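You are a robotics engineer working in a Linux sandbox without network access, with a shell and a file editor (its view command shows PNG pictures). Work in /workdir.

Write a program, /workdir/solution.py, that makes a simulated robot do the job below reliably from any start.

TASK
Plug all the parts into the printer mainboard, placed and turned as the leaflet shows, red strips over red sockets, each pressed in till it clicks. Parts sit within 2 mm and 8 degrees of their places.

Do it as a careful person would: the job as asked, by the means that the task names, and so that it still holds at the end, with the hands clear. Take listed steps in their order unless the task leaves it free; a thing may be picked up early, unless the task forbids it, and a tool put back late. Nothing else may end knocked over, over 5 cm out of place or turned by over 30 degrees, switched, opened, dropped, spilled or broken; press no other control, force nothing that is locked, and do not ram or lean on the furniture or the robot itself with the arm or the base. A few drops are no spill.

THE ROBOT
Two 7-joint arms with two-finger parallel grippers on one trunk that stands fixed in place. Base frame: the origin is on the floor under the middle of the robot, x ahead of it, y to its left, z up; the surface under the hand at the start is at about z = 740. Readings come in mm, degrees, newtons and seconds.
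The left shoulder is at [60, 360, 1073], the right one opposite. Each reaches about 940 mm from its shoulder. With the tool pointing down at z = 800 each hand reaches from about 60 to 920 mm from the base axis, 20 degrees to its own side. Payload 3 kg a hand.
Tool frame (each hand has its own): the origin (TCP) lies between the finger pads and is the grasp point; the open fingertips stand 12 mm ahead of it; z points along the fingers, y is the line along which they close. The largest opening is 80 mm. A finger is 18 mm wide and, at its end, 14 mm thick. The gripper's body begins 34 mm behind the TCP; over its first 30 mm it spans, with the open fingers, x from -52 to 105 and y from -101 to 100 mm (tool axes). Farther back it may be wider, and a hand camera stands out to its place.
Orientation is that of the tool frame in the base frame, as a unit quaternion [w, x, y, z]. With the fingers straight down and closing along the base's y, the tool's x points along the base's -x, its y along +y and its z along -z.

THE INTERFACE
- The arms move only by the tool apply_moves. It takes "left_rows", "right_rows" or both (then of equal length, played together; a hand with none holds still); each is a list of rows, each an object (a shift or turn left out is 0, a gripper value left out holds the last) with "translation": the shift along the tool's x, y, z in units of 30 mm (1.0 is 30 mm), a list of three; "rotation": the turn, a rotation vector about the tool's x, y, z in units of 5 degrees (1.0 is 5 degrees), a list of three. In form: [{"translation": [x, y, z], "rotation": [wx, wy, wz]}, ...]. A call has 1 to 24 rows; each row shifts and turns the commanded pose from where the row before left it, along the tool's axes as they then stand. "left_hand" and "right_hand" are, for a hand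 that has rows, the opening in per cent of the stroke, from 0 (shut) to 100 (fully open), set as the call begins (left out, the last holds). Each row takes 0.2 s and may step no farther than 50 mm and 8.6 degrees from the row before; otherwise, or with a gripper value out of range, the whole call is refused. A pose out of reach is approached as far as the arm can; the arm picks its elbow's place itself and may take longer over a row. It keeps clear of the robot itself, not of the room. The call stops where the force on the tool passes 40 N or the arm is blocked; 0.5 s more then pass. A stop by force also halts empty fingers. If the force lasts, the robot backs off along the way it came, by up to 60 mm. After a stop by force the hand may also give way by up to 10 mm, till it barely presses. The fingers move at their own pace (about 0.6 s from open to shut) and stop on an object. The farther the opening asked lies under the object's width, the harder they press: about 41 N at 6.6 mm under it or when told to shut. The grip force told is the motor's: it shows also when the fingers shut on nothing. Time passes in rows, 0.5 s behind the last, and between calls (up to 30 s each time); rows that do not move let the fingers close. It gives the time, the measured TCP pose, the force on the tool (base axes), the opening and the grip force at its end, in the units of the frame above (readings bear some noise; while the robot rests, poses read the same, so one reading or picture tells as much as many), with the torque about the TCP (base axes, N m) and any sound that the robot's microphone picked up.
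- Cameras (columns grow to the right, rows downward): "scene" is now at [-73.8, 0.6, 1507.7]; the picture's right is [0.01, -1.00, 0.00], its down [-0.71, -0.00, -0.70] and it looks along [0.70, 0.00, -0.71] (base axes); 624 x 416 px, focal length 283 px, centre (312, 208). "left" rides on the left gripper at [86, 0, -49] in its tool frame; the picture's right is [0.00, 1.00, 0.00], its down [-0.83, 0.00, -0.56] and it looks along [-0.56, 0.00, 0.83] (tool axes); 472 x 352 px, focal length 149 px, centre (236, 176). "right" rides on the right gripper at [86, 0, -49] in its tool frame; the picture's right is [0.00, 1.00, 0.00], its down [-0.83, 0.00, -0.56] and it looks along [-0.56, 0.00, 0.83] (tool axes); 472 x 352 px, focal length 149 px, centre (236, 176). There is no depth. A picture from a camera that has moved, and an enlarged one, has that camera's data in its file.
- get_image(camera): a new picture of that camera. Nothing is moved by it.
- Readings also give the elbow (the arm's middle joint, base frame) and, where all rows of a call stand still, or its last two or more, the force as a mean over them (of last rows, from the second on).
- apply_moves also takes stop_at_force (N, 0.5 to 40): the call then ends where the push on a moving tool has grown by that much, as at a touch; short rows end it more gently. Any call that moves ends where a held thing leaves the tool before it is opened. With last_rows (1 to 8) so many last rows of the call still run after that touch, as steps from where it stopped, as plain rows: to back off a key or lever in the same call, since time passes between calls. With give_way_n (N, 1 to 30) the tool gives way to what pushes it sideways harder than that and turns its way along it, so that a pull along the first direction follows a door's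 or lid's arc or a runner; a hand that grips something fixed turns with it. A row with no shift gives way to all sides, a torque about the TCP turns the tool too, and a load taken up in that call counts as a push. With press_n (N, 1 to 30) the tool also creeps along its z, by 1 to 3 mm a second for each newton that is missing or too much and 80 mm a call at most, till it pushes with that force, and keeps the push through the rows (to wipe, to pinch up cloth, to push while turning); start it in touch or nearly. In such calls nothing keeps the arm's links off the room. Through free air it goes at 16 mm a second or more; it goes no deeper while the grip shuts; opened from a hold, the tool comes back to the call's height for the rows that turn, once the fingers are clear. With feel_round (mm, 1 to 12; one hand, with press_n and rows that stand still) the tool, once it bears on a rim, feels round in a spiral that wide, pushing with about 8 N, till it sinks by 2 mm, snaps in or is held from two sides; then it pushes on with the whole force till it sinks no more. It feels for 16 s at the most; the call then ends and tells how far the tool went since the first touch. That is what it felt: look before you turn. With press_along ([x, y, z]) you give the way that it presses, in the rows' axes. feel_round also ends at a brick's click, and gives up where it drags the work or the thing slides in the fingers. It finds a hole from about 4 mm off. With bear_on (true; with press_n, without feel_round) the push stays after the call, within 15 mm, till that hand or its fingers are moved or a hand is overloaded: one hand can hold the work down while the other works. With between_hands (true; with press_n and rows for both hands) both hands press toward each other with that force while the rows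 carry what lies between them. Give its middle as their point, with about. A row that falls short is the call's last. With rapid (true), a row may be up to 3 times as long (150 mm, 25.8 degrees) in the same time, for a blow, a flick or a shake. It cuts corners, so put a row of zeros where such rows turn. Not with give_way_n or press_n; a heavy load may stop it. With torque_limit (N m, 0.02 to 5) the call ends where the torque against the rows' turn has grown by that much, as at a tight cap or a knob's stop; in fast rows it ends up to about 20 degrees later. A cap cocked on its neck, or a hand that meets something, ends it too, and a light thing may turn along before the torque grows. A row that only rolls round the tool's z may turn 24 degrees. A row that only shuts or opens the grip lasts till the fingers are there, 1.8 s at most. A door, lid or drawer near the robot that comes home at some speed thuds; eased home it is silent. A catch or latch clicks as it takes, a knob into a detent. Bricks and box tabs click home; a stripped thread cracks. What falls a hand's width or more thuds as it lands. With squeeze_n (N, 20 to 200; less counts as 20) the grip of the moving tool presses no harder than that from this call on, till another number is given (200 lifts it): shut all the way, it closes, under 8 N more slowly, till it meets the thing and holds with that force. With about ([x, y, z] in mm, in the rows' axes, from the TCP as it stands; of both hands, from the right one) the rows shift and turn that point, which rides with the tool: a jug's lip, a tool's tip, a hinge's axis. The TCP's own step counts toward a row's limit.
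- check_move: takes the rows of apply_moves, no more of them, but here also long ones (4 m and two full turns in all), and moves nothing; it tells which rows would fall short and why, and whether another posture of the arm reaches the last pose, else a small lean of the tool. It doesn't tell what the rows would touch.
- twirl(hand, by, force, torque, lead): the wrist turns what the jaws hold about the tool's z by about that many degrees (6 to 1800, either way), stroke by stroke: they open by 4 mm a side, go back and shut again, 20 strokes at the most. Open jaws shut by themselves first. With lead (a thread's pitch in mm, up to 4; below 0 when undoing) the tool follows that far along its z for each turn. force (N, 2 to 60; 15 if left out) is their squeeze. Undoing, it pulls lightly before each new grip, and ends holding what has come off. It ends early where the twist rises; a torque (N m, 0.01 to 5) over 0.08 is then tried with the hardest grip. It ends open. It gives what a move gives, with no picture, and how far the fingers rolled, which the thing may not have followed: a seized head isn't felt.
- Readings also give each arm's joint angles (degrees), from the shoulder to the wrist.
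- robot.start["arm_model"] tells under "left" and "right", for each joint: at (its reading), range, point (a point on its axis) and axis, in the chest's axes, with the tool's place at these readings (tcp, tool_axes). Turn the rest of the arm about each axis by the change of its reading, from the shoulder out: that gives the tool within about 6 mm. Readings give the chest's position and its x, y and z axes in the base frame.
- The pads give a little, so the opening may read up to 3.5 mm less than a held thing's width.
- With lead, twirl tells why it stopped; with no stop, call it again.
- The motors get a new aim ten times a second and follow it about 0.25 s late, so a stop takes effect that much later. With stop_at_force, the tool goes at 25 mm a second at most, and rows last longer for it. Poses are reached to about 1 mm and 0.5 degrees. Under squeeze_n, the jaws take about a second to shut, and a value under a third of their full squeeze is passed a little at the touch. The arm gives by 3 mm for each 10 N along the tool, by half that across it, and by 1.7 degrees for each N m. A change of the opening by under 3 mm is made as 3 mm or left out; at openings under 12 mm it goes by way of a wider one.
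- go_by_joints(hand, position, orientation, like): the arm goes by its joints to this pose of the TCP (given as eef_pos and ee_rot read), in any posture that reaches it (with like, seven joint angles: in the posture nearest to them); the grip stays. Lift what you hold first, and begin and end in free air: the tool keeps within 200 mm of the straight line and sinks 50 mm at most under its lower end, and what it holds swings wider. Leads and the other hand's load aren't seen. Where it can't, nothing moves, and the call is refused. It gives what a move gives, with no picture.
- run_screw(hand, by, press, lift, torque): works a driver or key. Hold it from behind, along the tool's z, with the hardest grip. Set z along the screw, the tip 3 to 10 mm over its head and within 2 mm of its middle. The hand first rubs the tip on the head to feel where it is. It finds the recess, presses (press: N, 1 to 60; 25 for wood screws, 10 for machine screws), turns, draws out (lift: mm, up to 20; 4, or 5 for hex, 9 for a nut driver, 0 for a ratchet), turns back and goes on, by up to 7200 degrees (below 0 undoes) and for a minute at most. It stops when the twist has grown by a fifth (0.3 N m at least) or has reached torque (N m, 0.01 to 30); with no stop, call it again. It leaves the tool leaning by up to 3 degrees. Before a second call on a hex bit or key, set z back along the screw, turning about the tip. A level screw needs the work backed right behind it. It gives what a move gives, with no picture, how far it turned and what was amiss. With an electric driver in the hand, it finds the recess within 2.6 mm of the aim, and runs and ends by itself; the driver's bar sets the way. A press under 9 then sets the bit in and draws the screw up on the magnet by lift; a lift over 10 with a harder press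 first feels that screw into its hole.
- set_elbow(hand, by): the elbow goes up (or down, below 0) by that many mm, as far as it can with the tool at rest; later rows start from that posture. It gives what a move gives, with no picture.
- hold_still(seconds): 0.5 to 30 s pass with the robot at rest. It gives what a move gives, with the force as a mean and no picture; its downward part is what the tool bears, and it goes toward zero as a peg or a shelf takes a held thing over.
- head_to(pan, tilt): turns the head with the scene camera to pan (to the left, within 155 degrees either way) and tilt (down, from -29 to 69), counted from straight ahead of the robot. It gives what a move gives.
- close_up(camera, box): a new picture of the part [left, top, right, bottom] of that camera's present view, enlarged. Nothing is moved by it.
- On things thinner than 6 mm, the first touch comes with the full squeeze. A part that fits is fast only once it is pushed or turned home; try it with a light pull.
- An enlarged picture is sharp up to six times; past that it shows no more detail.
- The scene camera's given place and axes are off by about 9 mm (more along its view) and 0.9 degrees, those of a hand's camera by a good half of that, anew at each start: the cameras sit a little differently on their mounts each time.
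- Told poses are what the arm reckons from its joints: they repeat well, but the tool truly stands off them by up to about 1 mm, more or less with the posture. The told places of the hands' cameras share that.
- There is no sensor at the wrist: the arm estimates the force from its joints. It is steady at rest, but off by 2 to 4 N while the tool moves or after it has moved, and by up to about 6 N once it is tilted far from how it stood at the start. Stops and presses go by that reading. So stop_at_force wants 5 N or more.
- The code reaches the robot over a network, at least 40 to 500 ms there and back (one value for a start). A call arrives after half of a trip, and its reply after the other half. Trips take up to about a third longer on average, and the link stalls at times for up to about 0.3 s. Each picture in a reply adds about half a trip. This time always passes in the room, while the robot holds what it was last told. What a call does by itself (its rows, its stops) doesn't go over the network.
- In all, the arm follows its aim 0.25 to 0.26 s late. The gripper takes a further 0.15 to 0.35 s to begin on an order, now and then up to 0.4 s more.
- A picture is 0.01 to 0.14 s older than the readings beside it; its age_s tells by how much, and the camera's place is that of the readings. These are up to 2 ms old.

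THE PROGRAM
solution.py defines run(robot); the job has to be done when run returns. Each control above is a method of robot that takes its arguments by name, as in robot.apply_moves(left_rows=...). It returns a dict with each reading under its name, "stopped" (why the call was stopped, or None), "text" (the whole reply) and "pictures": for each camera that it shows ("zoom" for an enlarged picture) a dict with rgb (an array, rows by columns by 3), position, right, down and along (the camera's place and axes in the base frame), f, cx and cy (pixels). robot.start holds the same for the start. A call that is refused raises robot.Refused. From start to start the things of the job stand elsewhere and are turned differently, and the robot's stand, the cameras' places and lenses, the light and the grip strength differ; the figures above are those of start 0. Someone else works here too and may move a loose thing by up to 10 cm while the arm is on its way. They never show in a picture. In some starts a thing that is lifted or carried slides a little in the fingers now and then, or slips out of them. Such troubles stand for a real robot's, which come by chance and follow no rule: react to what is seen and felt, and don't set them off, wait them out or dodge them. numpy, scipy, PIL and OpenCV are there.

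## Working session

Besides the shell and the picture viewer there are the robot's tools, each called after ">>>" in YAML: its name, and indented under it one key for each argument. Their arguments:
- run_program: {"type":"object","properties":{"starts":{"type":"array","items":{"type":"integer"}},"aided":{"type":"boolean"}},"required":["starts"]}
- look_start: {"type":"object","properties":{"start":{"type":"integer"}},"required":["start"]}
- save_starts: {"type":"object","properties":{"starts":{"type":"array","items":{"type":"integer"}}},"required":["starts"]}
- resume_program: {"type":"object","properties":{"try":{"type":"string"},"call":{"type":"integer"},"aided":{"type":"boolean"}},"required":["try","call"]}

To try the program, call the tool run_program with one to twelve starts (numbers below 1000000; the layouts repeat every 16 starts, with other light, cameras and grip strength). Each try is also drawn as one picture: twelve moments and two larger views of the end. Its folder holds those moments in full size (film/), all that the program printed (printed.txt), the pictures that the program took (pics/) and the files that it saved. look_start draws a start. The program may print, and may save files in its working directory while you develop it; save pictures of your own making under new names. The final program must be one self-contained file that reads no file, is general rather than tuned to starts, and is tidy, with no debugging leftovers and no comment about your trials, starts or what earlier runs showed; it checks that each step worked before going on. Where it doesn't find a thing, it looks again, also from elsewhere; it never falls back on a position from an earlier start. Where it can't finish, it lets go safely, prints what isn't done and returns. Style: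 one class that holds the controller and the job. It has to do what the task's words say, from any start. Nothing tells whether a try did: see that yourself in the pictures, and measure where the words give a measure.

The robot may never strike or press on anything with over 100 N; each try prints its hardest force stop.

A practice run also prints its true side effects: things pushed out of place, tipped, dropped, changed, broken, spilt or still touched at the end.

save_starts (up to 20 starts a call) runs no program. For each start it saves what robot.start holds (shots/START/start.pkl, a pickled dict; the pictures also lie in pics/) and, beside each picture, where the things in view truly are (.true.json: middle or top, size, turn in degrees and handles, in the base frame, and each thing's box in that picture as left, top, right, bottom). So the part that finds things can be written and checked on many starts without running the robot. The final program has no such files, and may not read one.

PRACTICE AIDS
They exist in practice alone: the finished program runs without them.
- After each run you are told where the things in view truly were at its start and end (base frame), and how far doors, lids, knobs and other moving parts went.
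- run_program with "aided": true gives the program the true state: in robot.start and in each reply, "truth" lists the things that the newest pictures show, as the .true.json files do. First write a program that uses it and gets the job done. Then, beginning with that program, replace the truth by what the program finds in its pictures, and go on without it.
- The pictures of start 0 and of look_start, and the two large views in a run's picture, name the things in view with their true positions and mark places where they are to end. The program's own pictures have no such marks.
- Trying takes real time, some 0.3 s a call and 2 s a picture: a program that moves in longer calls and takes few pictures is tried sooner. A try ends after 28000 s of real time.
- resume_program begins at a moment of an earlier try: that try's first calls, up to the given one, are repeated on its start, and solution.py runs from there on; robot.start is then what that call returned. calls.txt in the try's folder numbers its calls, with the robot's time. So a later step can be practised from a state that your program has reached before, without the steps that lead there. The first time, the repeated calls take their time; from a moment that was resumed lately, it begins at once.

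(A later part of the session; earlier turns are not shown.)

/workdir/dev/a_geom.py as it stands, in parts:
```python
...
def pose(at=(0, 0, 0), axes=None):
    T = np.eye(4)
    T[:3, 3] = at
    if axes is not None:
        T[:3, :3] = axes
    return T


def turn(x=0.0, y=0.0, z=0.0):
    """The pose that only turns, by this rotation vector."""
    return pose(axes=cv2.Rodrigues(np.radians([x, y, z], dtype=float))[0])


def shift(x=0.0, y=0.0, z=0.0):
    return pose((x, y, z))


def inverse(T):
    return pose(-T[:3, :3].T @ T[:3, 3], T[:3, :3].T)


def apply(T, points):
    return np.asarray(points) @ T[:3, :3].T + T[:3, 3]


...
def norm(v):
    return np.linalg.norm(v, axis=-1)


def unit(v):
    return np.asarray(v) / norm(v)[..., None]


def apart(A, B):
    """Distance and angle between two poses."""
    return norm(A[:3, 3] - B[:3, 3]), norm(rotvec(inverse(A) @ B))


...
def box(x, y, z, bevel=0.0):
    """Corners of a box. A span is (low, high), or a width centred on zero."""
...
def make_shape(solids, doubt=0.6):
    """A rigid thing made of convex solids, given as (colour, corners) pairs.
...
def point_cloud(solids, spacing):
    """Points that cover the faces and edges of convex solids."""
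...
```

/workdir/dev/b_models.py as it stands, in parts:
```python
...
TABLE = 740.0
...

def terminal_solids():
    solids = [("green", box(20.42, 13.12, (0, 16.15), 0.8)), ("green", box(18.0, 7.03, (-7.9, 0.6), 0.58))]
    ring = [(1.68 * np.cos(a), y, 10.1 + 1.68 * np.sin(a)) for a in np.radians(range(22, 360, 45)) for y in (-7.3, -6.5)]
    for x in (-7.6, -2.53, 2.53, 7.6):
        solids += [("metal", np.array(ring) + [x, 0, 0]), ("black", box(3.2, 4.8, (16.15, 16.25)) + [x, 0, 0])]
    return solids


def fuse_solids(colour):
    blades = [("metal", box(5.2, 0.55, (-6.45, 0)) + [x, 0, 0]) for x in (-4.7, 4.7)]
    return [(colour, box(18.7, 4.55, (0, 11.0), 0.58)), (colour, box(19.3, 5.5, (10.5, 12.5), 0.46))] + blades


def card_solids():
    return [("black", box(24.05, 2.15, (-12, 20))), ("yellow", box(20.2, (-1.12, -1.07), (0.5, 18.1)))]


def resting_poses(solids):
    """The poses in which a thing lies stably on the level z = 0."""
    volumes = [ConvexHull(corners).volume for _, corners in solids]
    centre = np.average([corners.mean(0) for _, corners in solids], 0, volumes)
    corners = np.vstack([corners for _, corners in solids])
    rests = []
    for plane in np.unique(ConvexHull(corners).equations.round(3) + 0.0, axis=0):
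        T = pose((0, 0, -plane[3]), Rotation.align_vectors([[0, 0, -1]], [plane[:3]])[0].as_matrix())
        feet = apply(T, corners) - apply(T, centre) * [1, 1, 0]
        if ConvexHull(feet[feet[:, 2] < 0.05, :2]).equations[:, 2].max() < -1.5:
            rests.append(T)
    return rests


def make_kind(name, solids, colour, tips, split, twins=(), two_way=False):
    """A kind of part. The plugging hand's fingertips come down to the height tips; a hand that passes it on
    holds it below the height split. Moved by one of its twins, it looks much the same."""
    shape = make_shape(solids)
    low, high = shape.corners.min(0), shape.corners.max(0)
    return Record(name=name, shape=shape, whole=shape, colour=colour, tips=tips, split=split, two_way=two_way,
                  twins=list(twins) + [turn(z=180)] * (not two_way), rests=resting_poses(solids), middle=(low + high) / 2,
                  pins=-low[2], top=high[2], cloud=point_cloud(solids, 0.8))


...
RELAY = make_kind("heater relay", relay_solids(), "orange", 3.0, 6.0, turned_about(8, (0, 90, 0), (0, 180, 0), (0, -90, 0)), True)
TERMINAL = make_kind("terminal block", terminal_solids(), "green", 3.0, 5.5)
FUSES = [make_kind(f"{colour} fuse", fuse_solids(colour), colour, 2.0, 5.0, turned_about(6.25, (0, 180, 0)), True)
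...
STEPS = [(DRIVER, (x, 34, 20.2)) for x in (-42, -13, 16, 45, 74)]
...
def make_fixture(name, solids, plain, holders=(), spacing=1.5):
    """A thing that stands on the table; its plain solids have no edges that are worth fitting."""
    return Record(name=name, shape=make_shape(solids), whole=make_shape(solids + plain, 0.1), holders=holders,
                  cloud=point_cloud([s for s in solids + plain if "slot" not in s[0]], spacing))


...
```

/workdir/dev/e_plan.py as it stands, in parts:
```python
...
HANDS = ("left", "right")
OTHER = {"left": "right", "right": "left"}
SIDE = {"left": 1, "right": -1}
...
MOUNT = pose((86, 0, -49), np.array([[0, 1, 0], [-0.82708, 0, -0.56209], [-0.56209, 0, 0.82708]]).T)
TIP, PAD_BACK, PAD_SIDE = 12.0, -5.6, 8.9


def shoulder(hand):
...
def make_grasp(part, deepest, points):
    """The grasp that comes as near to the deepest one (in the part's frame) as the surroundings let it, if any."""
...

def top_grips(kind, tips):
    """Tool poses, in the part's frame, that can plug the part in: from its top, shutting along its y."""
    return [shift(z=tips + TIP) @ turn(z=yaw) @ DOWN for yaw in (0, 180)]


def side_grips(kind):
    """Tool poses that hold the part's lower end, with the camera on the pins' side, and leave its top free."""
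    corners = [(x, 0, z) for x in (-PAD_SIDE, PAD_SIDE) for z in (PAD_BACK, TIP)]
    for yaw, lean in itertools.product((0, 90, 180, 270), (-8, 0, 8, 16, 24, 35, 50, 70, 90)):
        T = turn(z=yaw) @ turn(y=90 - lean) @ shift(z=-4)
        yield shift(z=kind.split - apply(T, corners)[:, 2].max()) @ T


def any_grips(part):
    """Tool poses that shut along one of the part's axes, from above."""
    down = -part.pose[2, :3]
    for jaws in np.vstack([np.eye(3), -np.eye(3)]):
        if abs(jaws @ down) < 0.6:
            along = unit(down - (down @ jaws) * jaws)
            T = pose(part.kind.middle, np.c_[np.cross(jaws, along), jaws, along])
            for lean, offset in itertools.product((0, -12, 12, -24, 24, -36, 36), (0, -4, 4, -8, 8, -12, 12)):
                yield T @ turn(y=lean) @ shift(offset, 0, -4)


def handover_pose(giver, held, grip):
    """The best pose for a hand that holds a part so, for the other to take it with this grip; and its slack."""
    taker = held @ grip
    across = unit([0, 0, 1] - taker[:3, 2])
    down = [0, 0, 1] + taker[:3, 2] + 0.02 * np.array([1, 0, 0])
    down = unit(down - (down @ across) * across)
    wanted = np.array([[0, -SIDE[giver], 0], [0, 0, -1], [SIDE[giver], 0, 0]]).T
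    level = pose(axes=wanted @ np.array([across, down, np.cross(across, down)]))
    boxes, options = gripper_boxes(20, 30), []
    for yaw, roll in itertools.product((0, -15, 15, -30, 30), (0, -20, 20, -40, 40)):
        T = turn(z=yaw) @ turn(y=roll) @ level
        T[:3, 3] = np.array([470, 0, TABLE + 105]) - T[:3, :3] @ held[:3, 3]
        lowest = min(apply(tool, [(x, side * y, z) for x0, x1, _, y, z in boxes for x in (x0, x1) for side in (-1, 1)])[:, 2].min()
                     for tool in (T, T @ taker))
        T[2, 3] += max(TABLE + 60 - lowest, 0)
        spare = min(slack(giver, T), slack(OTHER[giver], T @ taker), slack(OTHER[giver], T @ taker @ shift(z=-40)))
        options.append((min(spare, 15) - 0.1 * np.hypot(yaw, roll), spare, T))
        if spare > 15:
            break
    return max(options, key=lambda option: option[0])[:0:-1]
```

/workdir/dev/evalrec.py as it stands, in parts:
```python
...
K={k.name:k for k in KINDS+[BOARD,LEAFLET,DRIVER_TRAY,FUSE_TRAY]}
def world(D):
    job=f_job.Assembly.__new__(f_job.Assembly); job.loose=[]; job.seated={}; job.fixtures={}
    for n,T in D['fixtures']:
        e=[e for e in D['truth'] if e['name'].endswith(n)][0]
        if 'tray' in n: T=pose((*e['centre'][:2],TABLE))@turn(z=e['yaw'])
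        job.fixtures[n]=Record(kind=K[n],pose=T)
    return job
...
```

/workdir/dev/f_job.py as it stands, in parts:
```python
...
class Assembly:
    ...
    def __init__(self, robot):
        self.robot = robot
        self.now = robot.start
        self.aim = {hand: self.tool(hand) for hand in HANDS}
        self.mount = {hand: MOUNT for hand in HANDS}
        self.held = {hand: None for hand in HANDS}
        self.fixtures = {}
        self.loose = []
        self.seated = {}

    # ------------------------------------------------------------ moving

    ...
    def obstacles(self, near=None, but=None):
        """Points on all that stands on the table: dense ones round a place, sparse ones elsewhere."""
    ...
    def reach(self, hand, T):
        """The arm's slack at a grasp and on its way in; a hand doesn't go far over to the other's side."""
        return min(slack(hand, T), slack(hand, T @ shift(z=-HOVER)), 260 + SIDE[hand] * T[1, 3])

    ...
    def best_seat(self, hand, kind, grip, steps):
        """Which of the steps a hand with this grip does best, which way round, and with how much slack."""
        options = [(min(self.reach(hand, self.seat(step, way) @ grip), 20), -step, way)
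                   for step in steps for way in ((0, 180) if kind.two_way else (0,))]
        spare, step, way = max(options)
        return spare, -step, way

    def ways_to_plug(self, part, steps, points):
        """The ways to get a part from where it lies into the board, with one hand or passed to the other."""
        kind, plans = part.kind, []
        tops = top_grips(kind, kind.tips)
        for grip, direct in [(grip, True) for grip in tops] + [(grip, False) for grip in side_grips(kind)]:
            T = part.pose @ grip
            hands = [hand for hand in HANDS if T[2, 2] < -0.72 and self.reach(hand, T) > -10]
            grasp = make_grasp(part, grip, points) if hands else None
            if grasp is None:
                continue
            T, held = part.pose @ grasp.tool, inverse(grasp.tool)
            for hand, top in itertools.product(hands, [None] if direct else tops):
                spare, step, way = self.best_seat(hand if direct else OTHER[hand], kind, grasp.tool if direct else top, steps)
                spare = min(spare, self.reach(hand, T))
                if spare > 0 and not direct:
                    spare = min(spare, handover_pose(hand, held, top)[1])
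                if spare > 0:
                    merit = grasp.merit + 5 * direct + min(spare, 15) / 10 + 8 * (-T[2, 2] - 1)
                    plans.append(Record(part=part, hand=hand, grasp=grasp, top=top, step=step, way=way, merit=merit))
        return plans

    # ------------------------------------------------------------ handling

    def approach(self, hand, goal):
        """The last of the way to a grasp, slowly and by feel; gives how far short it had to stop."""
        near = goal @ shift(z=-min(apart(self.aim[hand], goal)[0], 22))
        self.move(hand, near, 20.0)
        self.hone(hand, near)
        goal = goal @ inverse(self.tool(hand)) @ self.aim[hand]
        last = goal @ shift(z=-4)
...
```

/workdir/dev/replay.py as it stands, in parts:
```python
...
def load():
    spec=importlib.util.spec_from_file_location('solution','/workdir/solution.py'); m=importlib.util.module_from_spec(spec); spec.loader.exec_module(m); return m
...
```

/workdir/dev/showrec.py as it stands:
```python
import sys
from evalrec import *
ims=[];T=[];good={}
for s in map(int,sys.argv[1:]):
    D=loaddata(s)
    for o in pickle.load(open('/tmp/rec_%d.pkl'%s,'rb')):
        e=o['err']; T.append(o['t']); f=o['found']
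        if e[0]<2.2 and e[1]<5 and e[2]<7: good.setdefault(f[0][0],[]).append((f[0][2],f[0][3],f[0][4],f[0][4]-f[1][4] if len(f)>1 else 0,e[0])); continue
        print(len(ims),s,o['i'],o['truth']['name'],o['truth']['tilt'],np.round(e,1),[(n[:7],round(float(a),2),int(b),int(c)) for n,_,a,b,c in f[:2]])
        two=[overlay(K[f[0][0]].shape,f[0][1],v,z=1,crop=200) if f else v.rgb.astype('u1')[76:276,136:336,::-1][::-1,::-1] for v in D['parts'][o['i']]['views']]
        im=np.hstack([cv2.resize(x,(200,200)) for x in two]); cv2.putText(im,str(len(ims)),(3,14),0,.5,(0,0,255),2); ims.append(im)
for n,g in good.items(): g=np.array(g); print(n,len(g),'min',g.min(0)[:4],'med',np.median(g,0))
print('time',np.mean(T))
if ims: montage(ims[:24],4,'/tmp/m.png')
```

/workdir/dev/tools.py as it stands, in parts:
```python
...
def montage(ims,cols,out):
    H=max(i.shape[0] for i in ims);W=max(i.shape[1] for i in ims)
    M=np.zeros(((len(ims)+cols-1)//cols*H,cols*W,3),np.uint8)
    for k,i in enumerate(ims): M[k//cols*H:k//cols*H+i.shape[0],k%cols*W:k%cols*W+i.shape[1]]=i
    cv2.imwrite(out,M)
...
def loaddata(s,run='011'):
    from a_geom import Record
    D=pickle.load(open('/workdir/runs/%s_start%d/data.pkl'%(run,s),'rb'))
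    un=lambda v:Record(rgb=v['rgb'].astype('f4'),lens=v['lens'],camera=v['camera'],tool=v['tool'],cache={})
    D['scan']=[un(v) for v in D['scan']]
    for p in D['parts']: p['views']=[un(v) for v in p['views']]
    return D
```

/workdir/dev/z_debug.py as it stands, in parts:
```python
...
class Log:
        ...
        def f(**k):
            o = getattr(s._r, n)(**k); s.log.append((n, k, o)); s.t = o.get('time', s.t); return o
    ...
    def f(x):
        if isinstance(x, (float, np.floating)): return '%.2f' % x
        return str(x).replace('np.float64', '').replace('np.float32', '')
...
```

View /tmp/m.png

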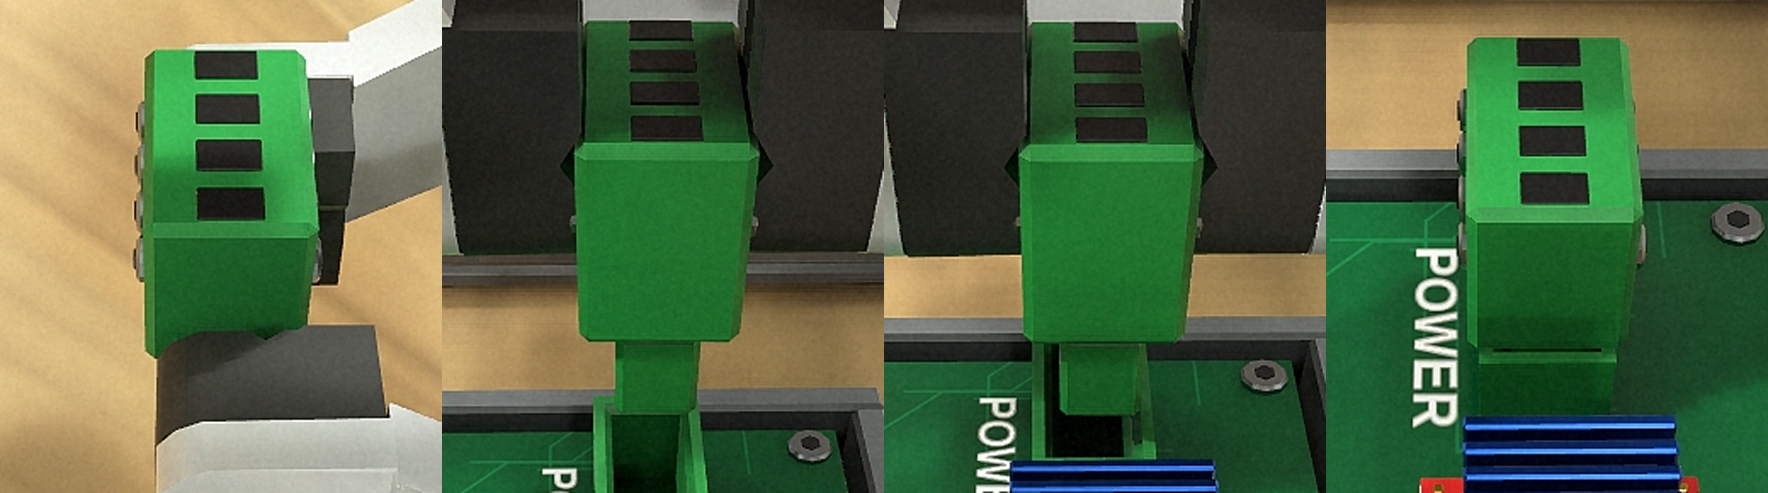

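```bash
cd /workdir/dev
python3 - <<'E'
s=open('b_models.py').read()
s=s.replace(s[s.index('def terminal_solids'):s.index('def fuse_solids')],'''def terminal_solids():
    solids = [("green", box(20.42, 13.12, (0, 16.15), 0.8)), ("green", box(18.0, 7.03, (-7.9, 0.6), 0.58))]
    ring = [(1.68 * np.cos(a), y, 10.1 + 1.68 * np.sin(a)) for a in np.radians(range(22, 360, 45)) for y in (-7.3, 7.3)]
    for x in (-7.6, -2.53, 2.53, 7.6):
        solids += [("metal mark", np.array(ring) + [x, 0, 0]), ("black mark", box(3.2, 4.8, (16.15, 16.25)) + [x, 0, 0])]
    return solids


''')
s=s.replace('("yellow", box(20.2,','("yellow mark", box(20.2,')
s=s.replace('''    shape = make_shape(solids)
    low, high''','''    shape, solids = make_shape(solids), [solid for solid in solids if "mark" not in solid[0]]
    low, high''')
s=s.replace('"green", 3.0, 5.5)','"green", 3.0, 5.5, two_way=True)')
s=s.replace("for plane in np.unique(ConvexHull(corners).equations.round(3) + 0.0, axis=0):","for plane in np.unique(ConvexHull(corners).equations.round(4) + 0.0, axis=0):")
open('b_models.py','w').write(s)
E
time (python3 evalrec.py 32 33 34 35 36 37 & python3 evalrec.py 38 39 40 41 42 43; wait); python3 showrec.py 32 33 34 35 36 37 38 39 40 41 42 43; python3 - <<'E'
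from evalrec import *
import collections
R=collections.defaultdict(list)
for s in range(32,44):
    for o in pickle.load(open('/tmp/rec_%d.pkl'%s,'rb')):
        if o['found']:
            n,T=o['found'][0][:2]; k=K[n]
            r=min(k.rests,key=lambda r:norm(r[2,:3]-T[2,:3])); R[n].append((round(float(np.degrees(norm(r[2,:3]-T[2,:3]))),1),round(float(apply(T,k.cloud)[:,2].min()-740),1)))
for n in R: print(n,sorted(R[n],key=lambda x:x[1]))
E
```

```text
0 35 6 stepper driver 105 [99 99 99] []
terminal block 24 min [  0.51 344.34 187.43   0.  ] med [  0.69 412.95 270.95   0.     0.85]
blue fuse 12 min [  0.59 130.32  82.65  57.29] med [  0.71 152.51 113.74  86.63   0.55]
memory card 12 min [  0.69 138.79 111.97  66.02] med [  0.84 160.28 161.98 110.79   0.55]
red fuse 12 min [  0.54 163.67  87.75   0.  ] med [  0.64 219.4  150.95   0.     0.83]
heater relay 12 min [  0.5  160.95  99.73   0.  ] med [  0.7  341.94 234.31   0.     0.78]
yellow fuse 12 min [  0.5  110.1  103.32  98.64] med [  0.65 230.59 159.37 152.93   0.78]
stepper driver 59 min [  0.46  21.87 112.09 100.26] med [  0.68 194.34 245.58 214.41   0.54]
wireless module 12 min [  0.6  295.57 248.82 228.36] med [  0.72 444.91 398.08 329.85   0.92]
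time 2.066214692898286
terminal block [(20.2, -0.9), (0.3, -0.6), (0.9, -0.6), (0.4, -0.6), (0.8, -0.6), (0.4, -0.6), (0.4, -0.5), (0.3, -0.5), (0.4, -0.5), (0.3, -0.4), (0.0, -0.4), (0.3, -0.3), (0.4, -0.1), (0.5, 0.0), (0.4, 0.1), (0.3, 0.4), (0.4, 0.5), (0.4, 0.8), (0.9, 1.4), (0.9, 2.8), (0.4, 3.3), (0.3, 3.9), (5.6, 4.0), (1.3, 4.5)]
blue fuse [(77.8, 5.7), (79.1, 6.1), (78.9, 6.2), (78.7, 6.4), (78.8, 6.4), (78.9, 6.6), (78.4, 6.7), (78.8, 6.7), (79.1, 6.8), (78.9, 6.9), (78.9, 7.2), (79.0, 7.6)]
memory card [(80.7, 2.7), (80.8, 3.4), (81.0, 3.4), (81.0, 3.5), (80.4, 3.7), (80.5, 3.7), (81.0, 3.8), (81.0, 3.9), (80.8, 4.0), (81.0, 4.1), (81.0, 4.3), (80.8, 4.3)]
red fuse [(0.1, -0.7), (1.7, -0.7), (0.6, -0.4), (0.3, -0.2), (0.2, 0.0), (0.6, -0.0), (0.3, 0.2), (1.5, 0.2), (0.5, 0.3), (38.3, 0.7), (0.4, 0.9), (1.5, 2.9)]
heater relay [(0.9, -1.2), (0.3, -0.5), (0.4, 0.0), (0.2, 0.1), (0.3, 0.1), (0.2, 0.4), (0.3, 0.5), (24.3, 0.6), (9.1, 4.2), (9.3, 4.3), (0.1, 4.4), (0.9, 5.7)]
yellow fuse [(0.7, -1.3), (2.7, -0.8), (1.7, -0.7), (0.5, -0.3), (0.2, 0.0), (0.1, -0.0), (0.2, 0.3), (0.8, 0.3), (2.0, 0.4), (0.3, 0.6), (0.9, 1.4), (0.2, 3.8)]
stepper driver [(1.3, -1.1), (0.3, -0.9), (1.1, -0.8), (0.8, -0.7), (0.7, -0.7), (0.2, -0.6), (0.2, -0.5), (0.6, -0.5), (1.0, -0.5), (0.4, -0.5), (1.0, -0.5), (0.4, -0.5), (0.4, -0.4), (0.3, -0.4), (0.4, -0.3), (0.2, -0.3), (0.6, -0.3), (0.2, -0.3), (0.2, -0.3), (0.1, -0.3), (1.2, -0.3), (0.3, -0.2), (0.4, -0.1), (0.3, -0.1), (0.5, 0.0), (0.2, -0.0), (0.4, 0.1), (0.2, 0.1), (1.2, 1.4), (0.2, 3.5), (0.9, 3.5), (0.4, 3.7), (0.3, 3.7), (22.3, 4.0), (23.1, 4.1), (0.4, 4.9), (0.2, 5.0), (0.5, 5.1), (0.5, 5.3), (0.5, 5.3), (0.3, 5.4), (0.4, 5.4), (0.1, 5.4), (0.1, 5.5), (0.6, 5.5), (0.3, 5.5), (0.6, 5.5), (0.5, 5.6), (0.6, 5.6), (0.2, 5.6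), (0.5, 5.6), (0.6, 5.6), (0.5, 5.7), (0.3, 5.7), (0.1, 5.7), (0.6, 5.8), (0.5, 5.8), (0.7, 6.0), (0.2, 6.1)]
wireless module [(1.0, -1.5), (1.6, -0.9), (0.3, -0.7), (0.4, -0.5), (0.2, -0.4), (0.3, -0.4), (1.0, -0.3), (0.2, -0.2), (0.3, 0.1), (0.3, 0.5), (0.4, 3.7), (0.1, 3.7)]
real	2m42.831s
user	5m18.638s
sys	0m3.063s
```

```bash
cd /workdir/dev && python3 - <<'E'
s=open('e_plan.py').read()
s=s.replace(s[s.index('def side_grips'):s.index('def handover_pose')],'''def side_grips(kind):
    """Tool poses that hold the part's lower end, with the camera on the pins' side, and leave its top free."""
    corners = [(x, 0, z) for x in (-PAD_SIDE, PAD_SIDE) for z in (PAD_BACK, TIP)]
    for yaw, lean, more in itertools.product((0, 90, 180, 270), (-8, 0, 8, 16, 24, 35, 50, 70, 90), (0, 3, 6)):
        T = turn(z=yaw) @ turn(y=90 - lean) @ shift(z=-4)
        yield shift(z=kind.split + more - apply(T, corners)[:, 2].max()) @ T


def any_grips(part):
    """Tool poses that shut along one of the part's axes, from above."""
    down = -part.pose[2, :3]
    for jaws in np.vstack([np.eye(3), -np.eye(3)]):
        if abs(jaws @ down) < 0.7:
            along = unit(down - (down @ jaws) * jaws)
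            T = pose(part.kind.middle, np.c_[np.cross(jaws, along), jaws, along])
            for lean, offset in itertools.product((0, -12, 12, -24, 24, -36, 36, -48, 48), (0, -4, 4, -8, 8, -12, 12)):
                yield T @ turn(y=lean) @ shift(offset, 0, -4)


def taking_grasp(kind, held, width, top):
    """The grasp with which the other hand takes a part, held so in fingers this far apart, by its top."""
    fingers = [("", box(2 * PAD_SIDE, (width / 2, width / 2 + 14.4), (-25, TIP)) * [1, side, 1]) for side in (-1, 1)]
    level = shift(z=2 * TABLE) @ inverse(held)
    return make_grasp(Record(kind=kind, pose=level @ held), top, apply(level, FINGER_CLOUD + np.sign(FINGER_CLOUD) * [0, width / 2, 0]))


'''.replace('''    fingers = [("", box(2 * PAD_SIDE, (width / 2, width / 2 + 14.4), (-25, TIP)) * [1, side, 1]) for side in (-1, 1)]\n''',''))
s=s.replace('''TIP, PAD_BACK, PAD_SIDE = 12.0, -5.6, 8.9
''','''TIP, PAD_BACK, PAD_SIDE = 12.0, -5.6, 8.9
FINGER_CLOUD = point_cloud([("", box(2 * PAD_SIDE, span, (-25, TIP))) for span in ((-14.4, -0.1), (0.1, 14.4))], 1.2)
''')
open('e_plan.py','w').write(s)
s=open('f_job.py').read()
s=s.replace(s[s.index('    def ways_to_plug'):s.index('    # ------------------------------------------------------------ handling')],'''    def grasps(self, part, grips, points):
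        """The grasps, each with its hand, that the arms reach and the surroundings allow; the best first."""
        found = []
        for grip in grips:
            T = part.pose @ grip
            hands = [hand for hand in HANDS if T[2, 2] < -0.6 and self.reach(hand, T) > -10]
            grasp = make_grasp(part, grip, points) if hands else None
            for hand in hands if grasp else ():
                T = part.pose @ grasp.tool
                spare = self.reach(hand, T)
                failures = sum(h == hand and np.all(np.array(apart(T, U)) < [7, 15]) for h, U in self.failed)
                merit = (grasp.merit + min(spare, 15) / 10 + 8 * (-T[2, 2] - 1) + min(SIDE[hand] * T[1, 3], 0) / 150
                         - 3 * failures)
                if spare > 0:
                    found.append(Record(**{**vars(grasp), "hand": hand, "merit": merit}))
        return sorted(found, key=lambda grasp: -grasp.merit)

    def best_taking(self, giver, kind, held, width, steps):
        """The best top grip for the other hand to take a part that is held so, and to plug it in; if any."""
        options = []
        for top in top_grips(kind):
            spare = self.best_seat(OTHER[giver], kind, top, steps)[0]
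            grasp = taking_grasp(kind, held, width, top) if spare > 0 else None
            if grasp and grasp.merit > 7:
                place, room = handover_pose(giver, held, top)
                if room > 0:
                    options.append(Record(top=top, place=place, merit=grasp.merit - 11.5 + min(spare, room, 15) / 10))
        return max(options, key=lambda option: option.merit, default=None)

    def way_to_plug(self, part, steps, points):
        """The best grasp from which a part gets into the board, with that hand or passed to the other; if any."""
        kind, best = part.kind, None
        for grasp in self.grasps(part, top_grips(kind), points):
            spare = self.best_seat(grasp.hand, kind, grasp.tool, steps)[0]
            grasp.merit += 3 + min(spare, 15) / 10
            if spare > 0 and (best is None or grasp.merit > best.merit):
                best = grasp
        for grasp in self.grasps(part, side_grips(kind), points):
            if best and grasp.merit <= best.merit:
                break
            taking = self.best_taking(grasp.hand, kind, inverse(grasp.tool), grasp.width, steps)
            if taking and (best is None or grasp.merit + taking.merit > best.merit):
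                best, grasp.merit = grasp, grasp.merit + taking.merit
        return best

''')
s=s.replace("        self.seated = {}\n","        self.seated = {}\n        self.failed = []\n")
open('f_job.py','w').write(s)
s=open('e_plan.py').read()
s=s.replace("def top_grips(kind, tips):","def top_grips(kind):").replace("shift(z=tips + TIP)","shift(z=kind.tips + TIP)")
s+='''

def settled(part, fixtures):
    """The part's pose, put square on the level or into the holder where it is seen to rest."""
    T, kind = part.pose, part.kind
    for thing in fixtures:
        for own, at in thing.kind.holders:
            for home in (thing.pose @ shift(*at) @ turn(z=yaw) for yaw in (0, 180) if own is kind):
                if np.all(np.array(apart(T, home)) < [3.5, 6]):
                    return home
    rest = min(kind.rests, key=lambda rest: norm(rest[2, :3] - T[2, :3]))
    if norm(rest[2, :3] - T[2, :3]) < np.radians(3):
        level = turn(*np.degrees(np.cross(T[:3, :3] @ rest[2, :3], [0, 0, 1])))
        T = shift(*apply(T, kind.middle)) @ level @ shift(*-apply(T, kind.middle)) @ T
    floors = [TABLE] + [TABLE + thing.kind.floor for thing in fixtures if np.all(
        np.abs(apply(inverse(thing.pose) @ T, kind.middle)[:2]) < thing.kind.half)]
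    gap = min(np.array(floors) - apply(T, kind.cloud)[:, 2].min(), key=abs)
    return shift(z=gap if gap > -2 else 0) @ T
'''
open('e_plan.py','w').write(s)
s=open('b_models.py').read()
s=s.replace('''    return Record(name=name, shape=make_shape(solids), whole=make_shape(solids + plain, 0.1), holders=holders,
''','''    *half, floor = plain[0][1].max(0) if holders else (0, 0, 0)
    return Record(name=name, shape=make_shape(solids), whole=make_shape(solids + plain, 0.1), holders=holders,
                  half=half, floor=floor,
''')
open('b_models.py','w').write(s)
E
cat > evalplan.py <<'E'
import sys
from evalrec import *
for s in map(int,sys.argv[1:]):
    D=loaddata(s); job=world(D); job.failed=[]
    job.loose=[Record(kind=K[o['found'][0][0]],pose=o['found'][0][1]) for o in pickle.load(open('/tmp/rec_%d.pkl'%s,'rb')) if o['found']]
    for p in job.loose: p.pose=settled(p,job.fixtures.values())
    out=[]; t=time.time()
    for p in job.loose:
        steps=[k for k,(own,_) in enumerate(STEPS) if own is p.kind]; pts=job.obstacles(apply(p.pose,p.kind.middle),p)
        g=job.way_to_plug(p,steps,pts)
        if g is None or g.merit<7:
            r=job.grasps(p,any_grips(p),pts)
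            out.append('%s(%d,%d,%d) %s/%s'%(p.kind.name[:4],*apply(p.pose,p.kind.middle)-[0,0,740],'%.1f'%g.merit if g else '-','%.1f'%r[0].merit if r else 'NONE'))
    print(s,'%.0fs'%(time.time()-t),' | '.join(out),flush=True)
E
python3 evalplan.py 32 33 34 35 36 37 > /tmp/a.txt & python3 evalplan.py 38 39 40 41 42 43 > /tmp/b.txt; wait; cat /tmp/a.txt /tmp/b.txt
```

```text
32 1s red (649,212,6) -/8.3 | wire(676,-253,10) -/10.6
33 2s red (465,477,2) 4.8/9.0 | heat(758,357,7) -/11.5 | term(735,172,6) -/11.5 | yell(487,158,2) 6.1/9.1 | step(721,103,7) -/7.4 | wire(652,-364,6) -/11.3
34 1s red (824,248,2) 5.4/8.3 | term(879,226,6) -/8.9 | yell(722,109,2) -/7.0 | wire(729,-118,6) -/10.3
35 1s red (817,312,2) -/NONE | yell(456,-73,2) 6.8/9.9 | step(805,-173,7) -/NONE
36 1s red (488,174,2) 6.5/9.3 | yell(754,130,2) 6.2/8.3 | heat(777,43,7) -/11.3
37 1s term(907,367,6) -/10.4 | red (922,307,2) -/NONE | step(834,2,7) -/8.5 | wire(802,-280,10) -/11.3
38 2s term(914,317,6) -/10.3 | yell(484,233,2) 6.2/9.1 | heat(661,164,7) 4.5/11.5 | red (466,161,2) 6.6/9.9
39 1s red (687,187,9) -/NONE | yell(729,141,2) -/10.1 | step(731,-10,7) -/8.1
40 1s term(826,337,6) -/11.5 | yell(565,283,2) 7.0/9.3 | red (750,52,2) -/10.1
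41 1s yell(533,391,2) 5.4/9.8 | term(778,252,6) -/11.5 | red (736,144,2) -/NONE | wire(872,-264,6) -/NONE
42 2s term(727,462,6) -/11.5 | yell(530,416,2) 5.4/9.7 | red (619,411,2) 5.5/9.5 | term(716,362,10) -/11.5 | wire(804,-41,6) -/11.3
43 1s term(563,439,6) -/11.3 | term(596,295,6) -/11.3 | yell(730,223,2) -/10.1 | heat(812,59,7) -/11.3
```

```bash
cd /workdir/dev && cat > /tmp/dbg.py <<'E'
import sys; sys.path.insert(0,'/workdir/dev')
from evalrec import *
ims=[]
for s,xy in ((35,(817,312)),(35,(805,-173)),(37,(922,307)),(39,(687,187)),(41,(736,144)),(41,(872,-264))):
    D=loaddata(s); job=world(D); job.failed=[]; R=[o for o in pickle.load(open('/tmp/rec_%d.pkl'%s,'rb')) if o['found']]
    job.loose=[Record(kind=K[o['found'][0][0]],pose=o['found'][0][1],i=o['i']) for o in R]
    for p in job.loose: p.pose=settled(p,job.fixtures.values())
    p=min(job.loose,key=lambda p:norm(p.pose[:2,3]-xy)); pts=job.obstacles(apply(p.pose,p.kind.middle),p)
    L=job.fixtures['leaflet'].pose
    print(s,p.kind.name,'in leaflet frame',apply(inverse(L),p.pose[:3,3]),'x',p.pose[:3,0],'y',p.pose[:3,1],'z',p.pose[:3,2])
    G=[g for g in any_grips(p)]
    r=np.array([max(job.reach(h,p.pose@g) for h in HANDS) for g in G]); f=np.array([make_grasp(p,g,pts) is not None for g in G]); e=np.array([make_grasp(p,g,pts[:0]) is not None for g in G])
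    print('   n',len(G),'reach',(r>0).sum(),'free',f.sum(),'free w/o things',e.sum(),'reach&e',((r>0)&e).sum(),'best reach of free',r[f].max(initial=-999))
    ims.append(D['parts'][p.i]['views'][0].rgb.astype('u1')[::-1,::-1,::-1])
montage(ims,6,'/tmp/m.png'); cv2.imwrite('/tmp/m.png',cv2.resize(cv2.imread('/tmp/m.png'),None,fx=.6,fy=.6))
E
python3 /tmp/dbg.py
```

```text
35 red fuse in leaflet frame [-237.77   43.21    1.74] x [-0.01 -1.   -0.  ] y [ 0.05 -0.    1.  ] z [-1.    0.01  0.05]
   n 252 reach 126 free 0 free w/o things 58 reach&e 24 best reach of free -999.0
35 stepper driver in leaflet frame [253.04  56.29   8.45] x [-0.12  0.23  0.97] y [0.89 0.45 0.  ] z [-0.44  0.86 -0.26]
   n 252 reach 107 free 14 free w/o things 113 reach&e 67 best reach of free -1.1193234947456858
37 red fuse in leaflet frame [-313.79    9.82    1.87] x [ 0.85 -0.52  0.  ] y [0.02 0.04 1.  ] z [-0.52 -0.85  0.05]
   n 252 reach 17 free 37 free w/o things 58 reach&e 0 best reach of free -57.61579260387907
39 red fuse in leaflet frame [-195.32  -70.99   10.81] x [ 0.74 -0.54 -0.4 ] y [-0.01 -0.6   0.8 ] z [-0.67 -0.59 -0.45]
   n 252 reach 197 free 0 free w/o things 18 reach&e 18 best reach of free -999.0
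41 red fuse in leaflet frame [-151.82  -48.26    1.25] x [-0.84 -0.54  0.  ] y [ 0.02 -0.04 -1.  ] z [ 0.53 -0.84  0.05]
   n 252 reach 157 free 0 free w/o things 56 reach&e 29 best reach of free -999.0
41 wireless module in leaflet frame [256.92  95.97   5.74] x [ 0.13 -0.99  0.  ] y [ 0.99  0.13 -0.  ] z [0. 0. 1.]
   n 252 reach 38 free 38 free w/o things 190 reach&e 31 best reach of free -28.858186988990497
```

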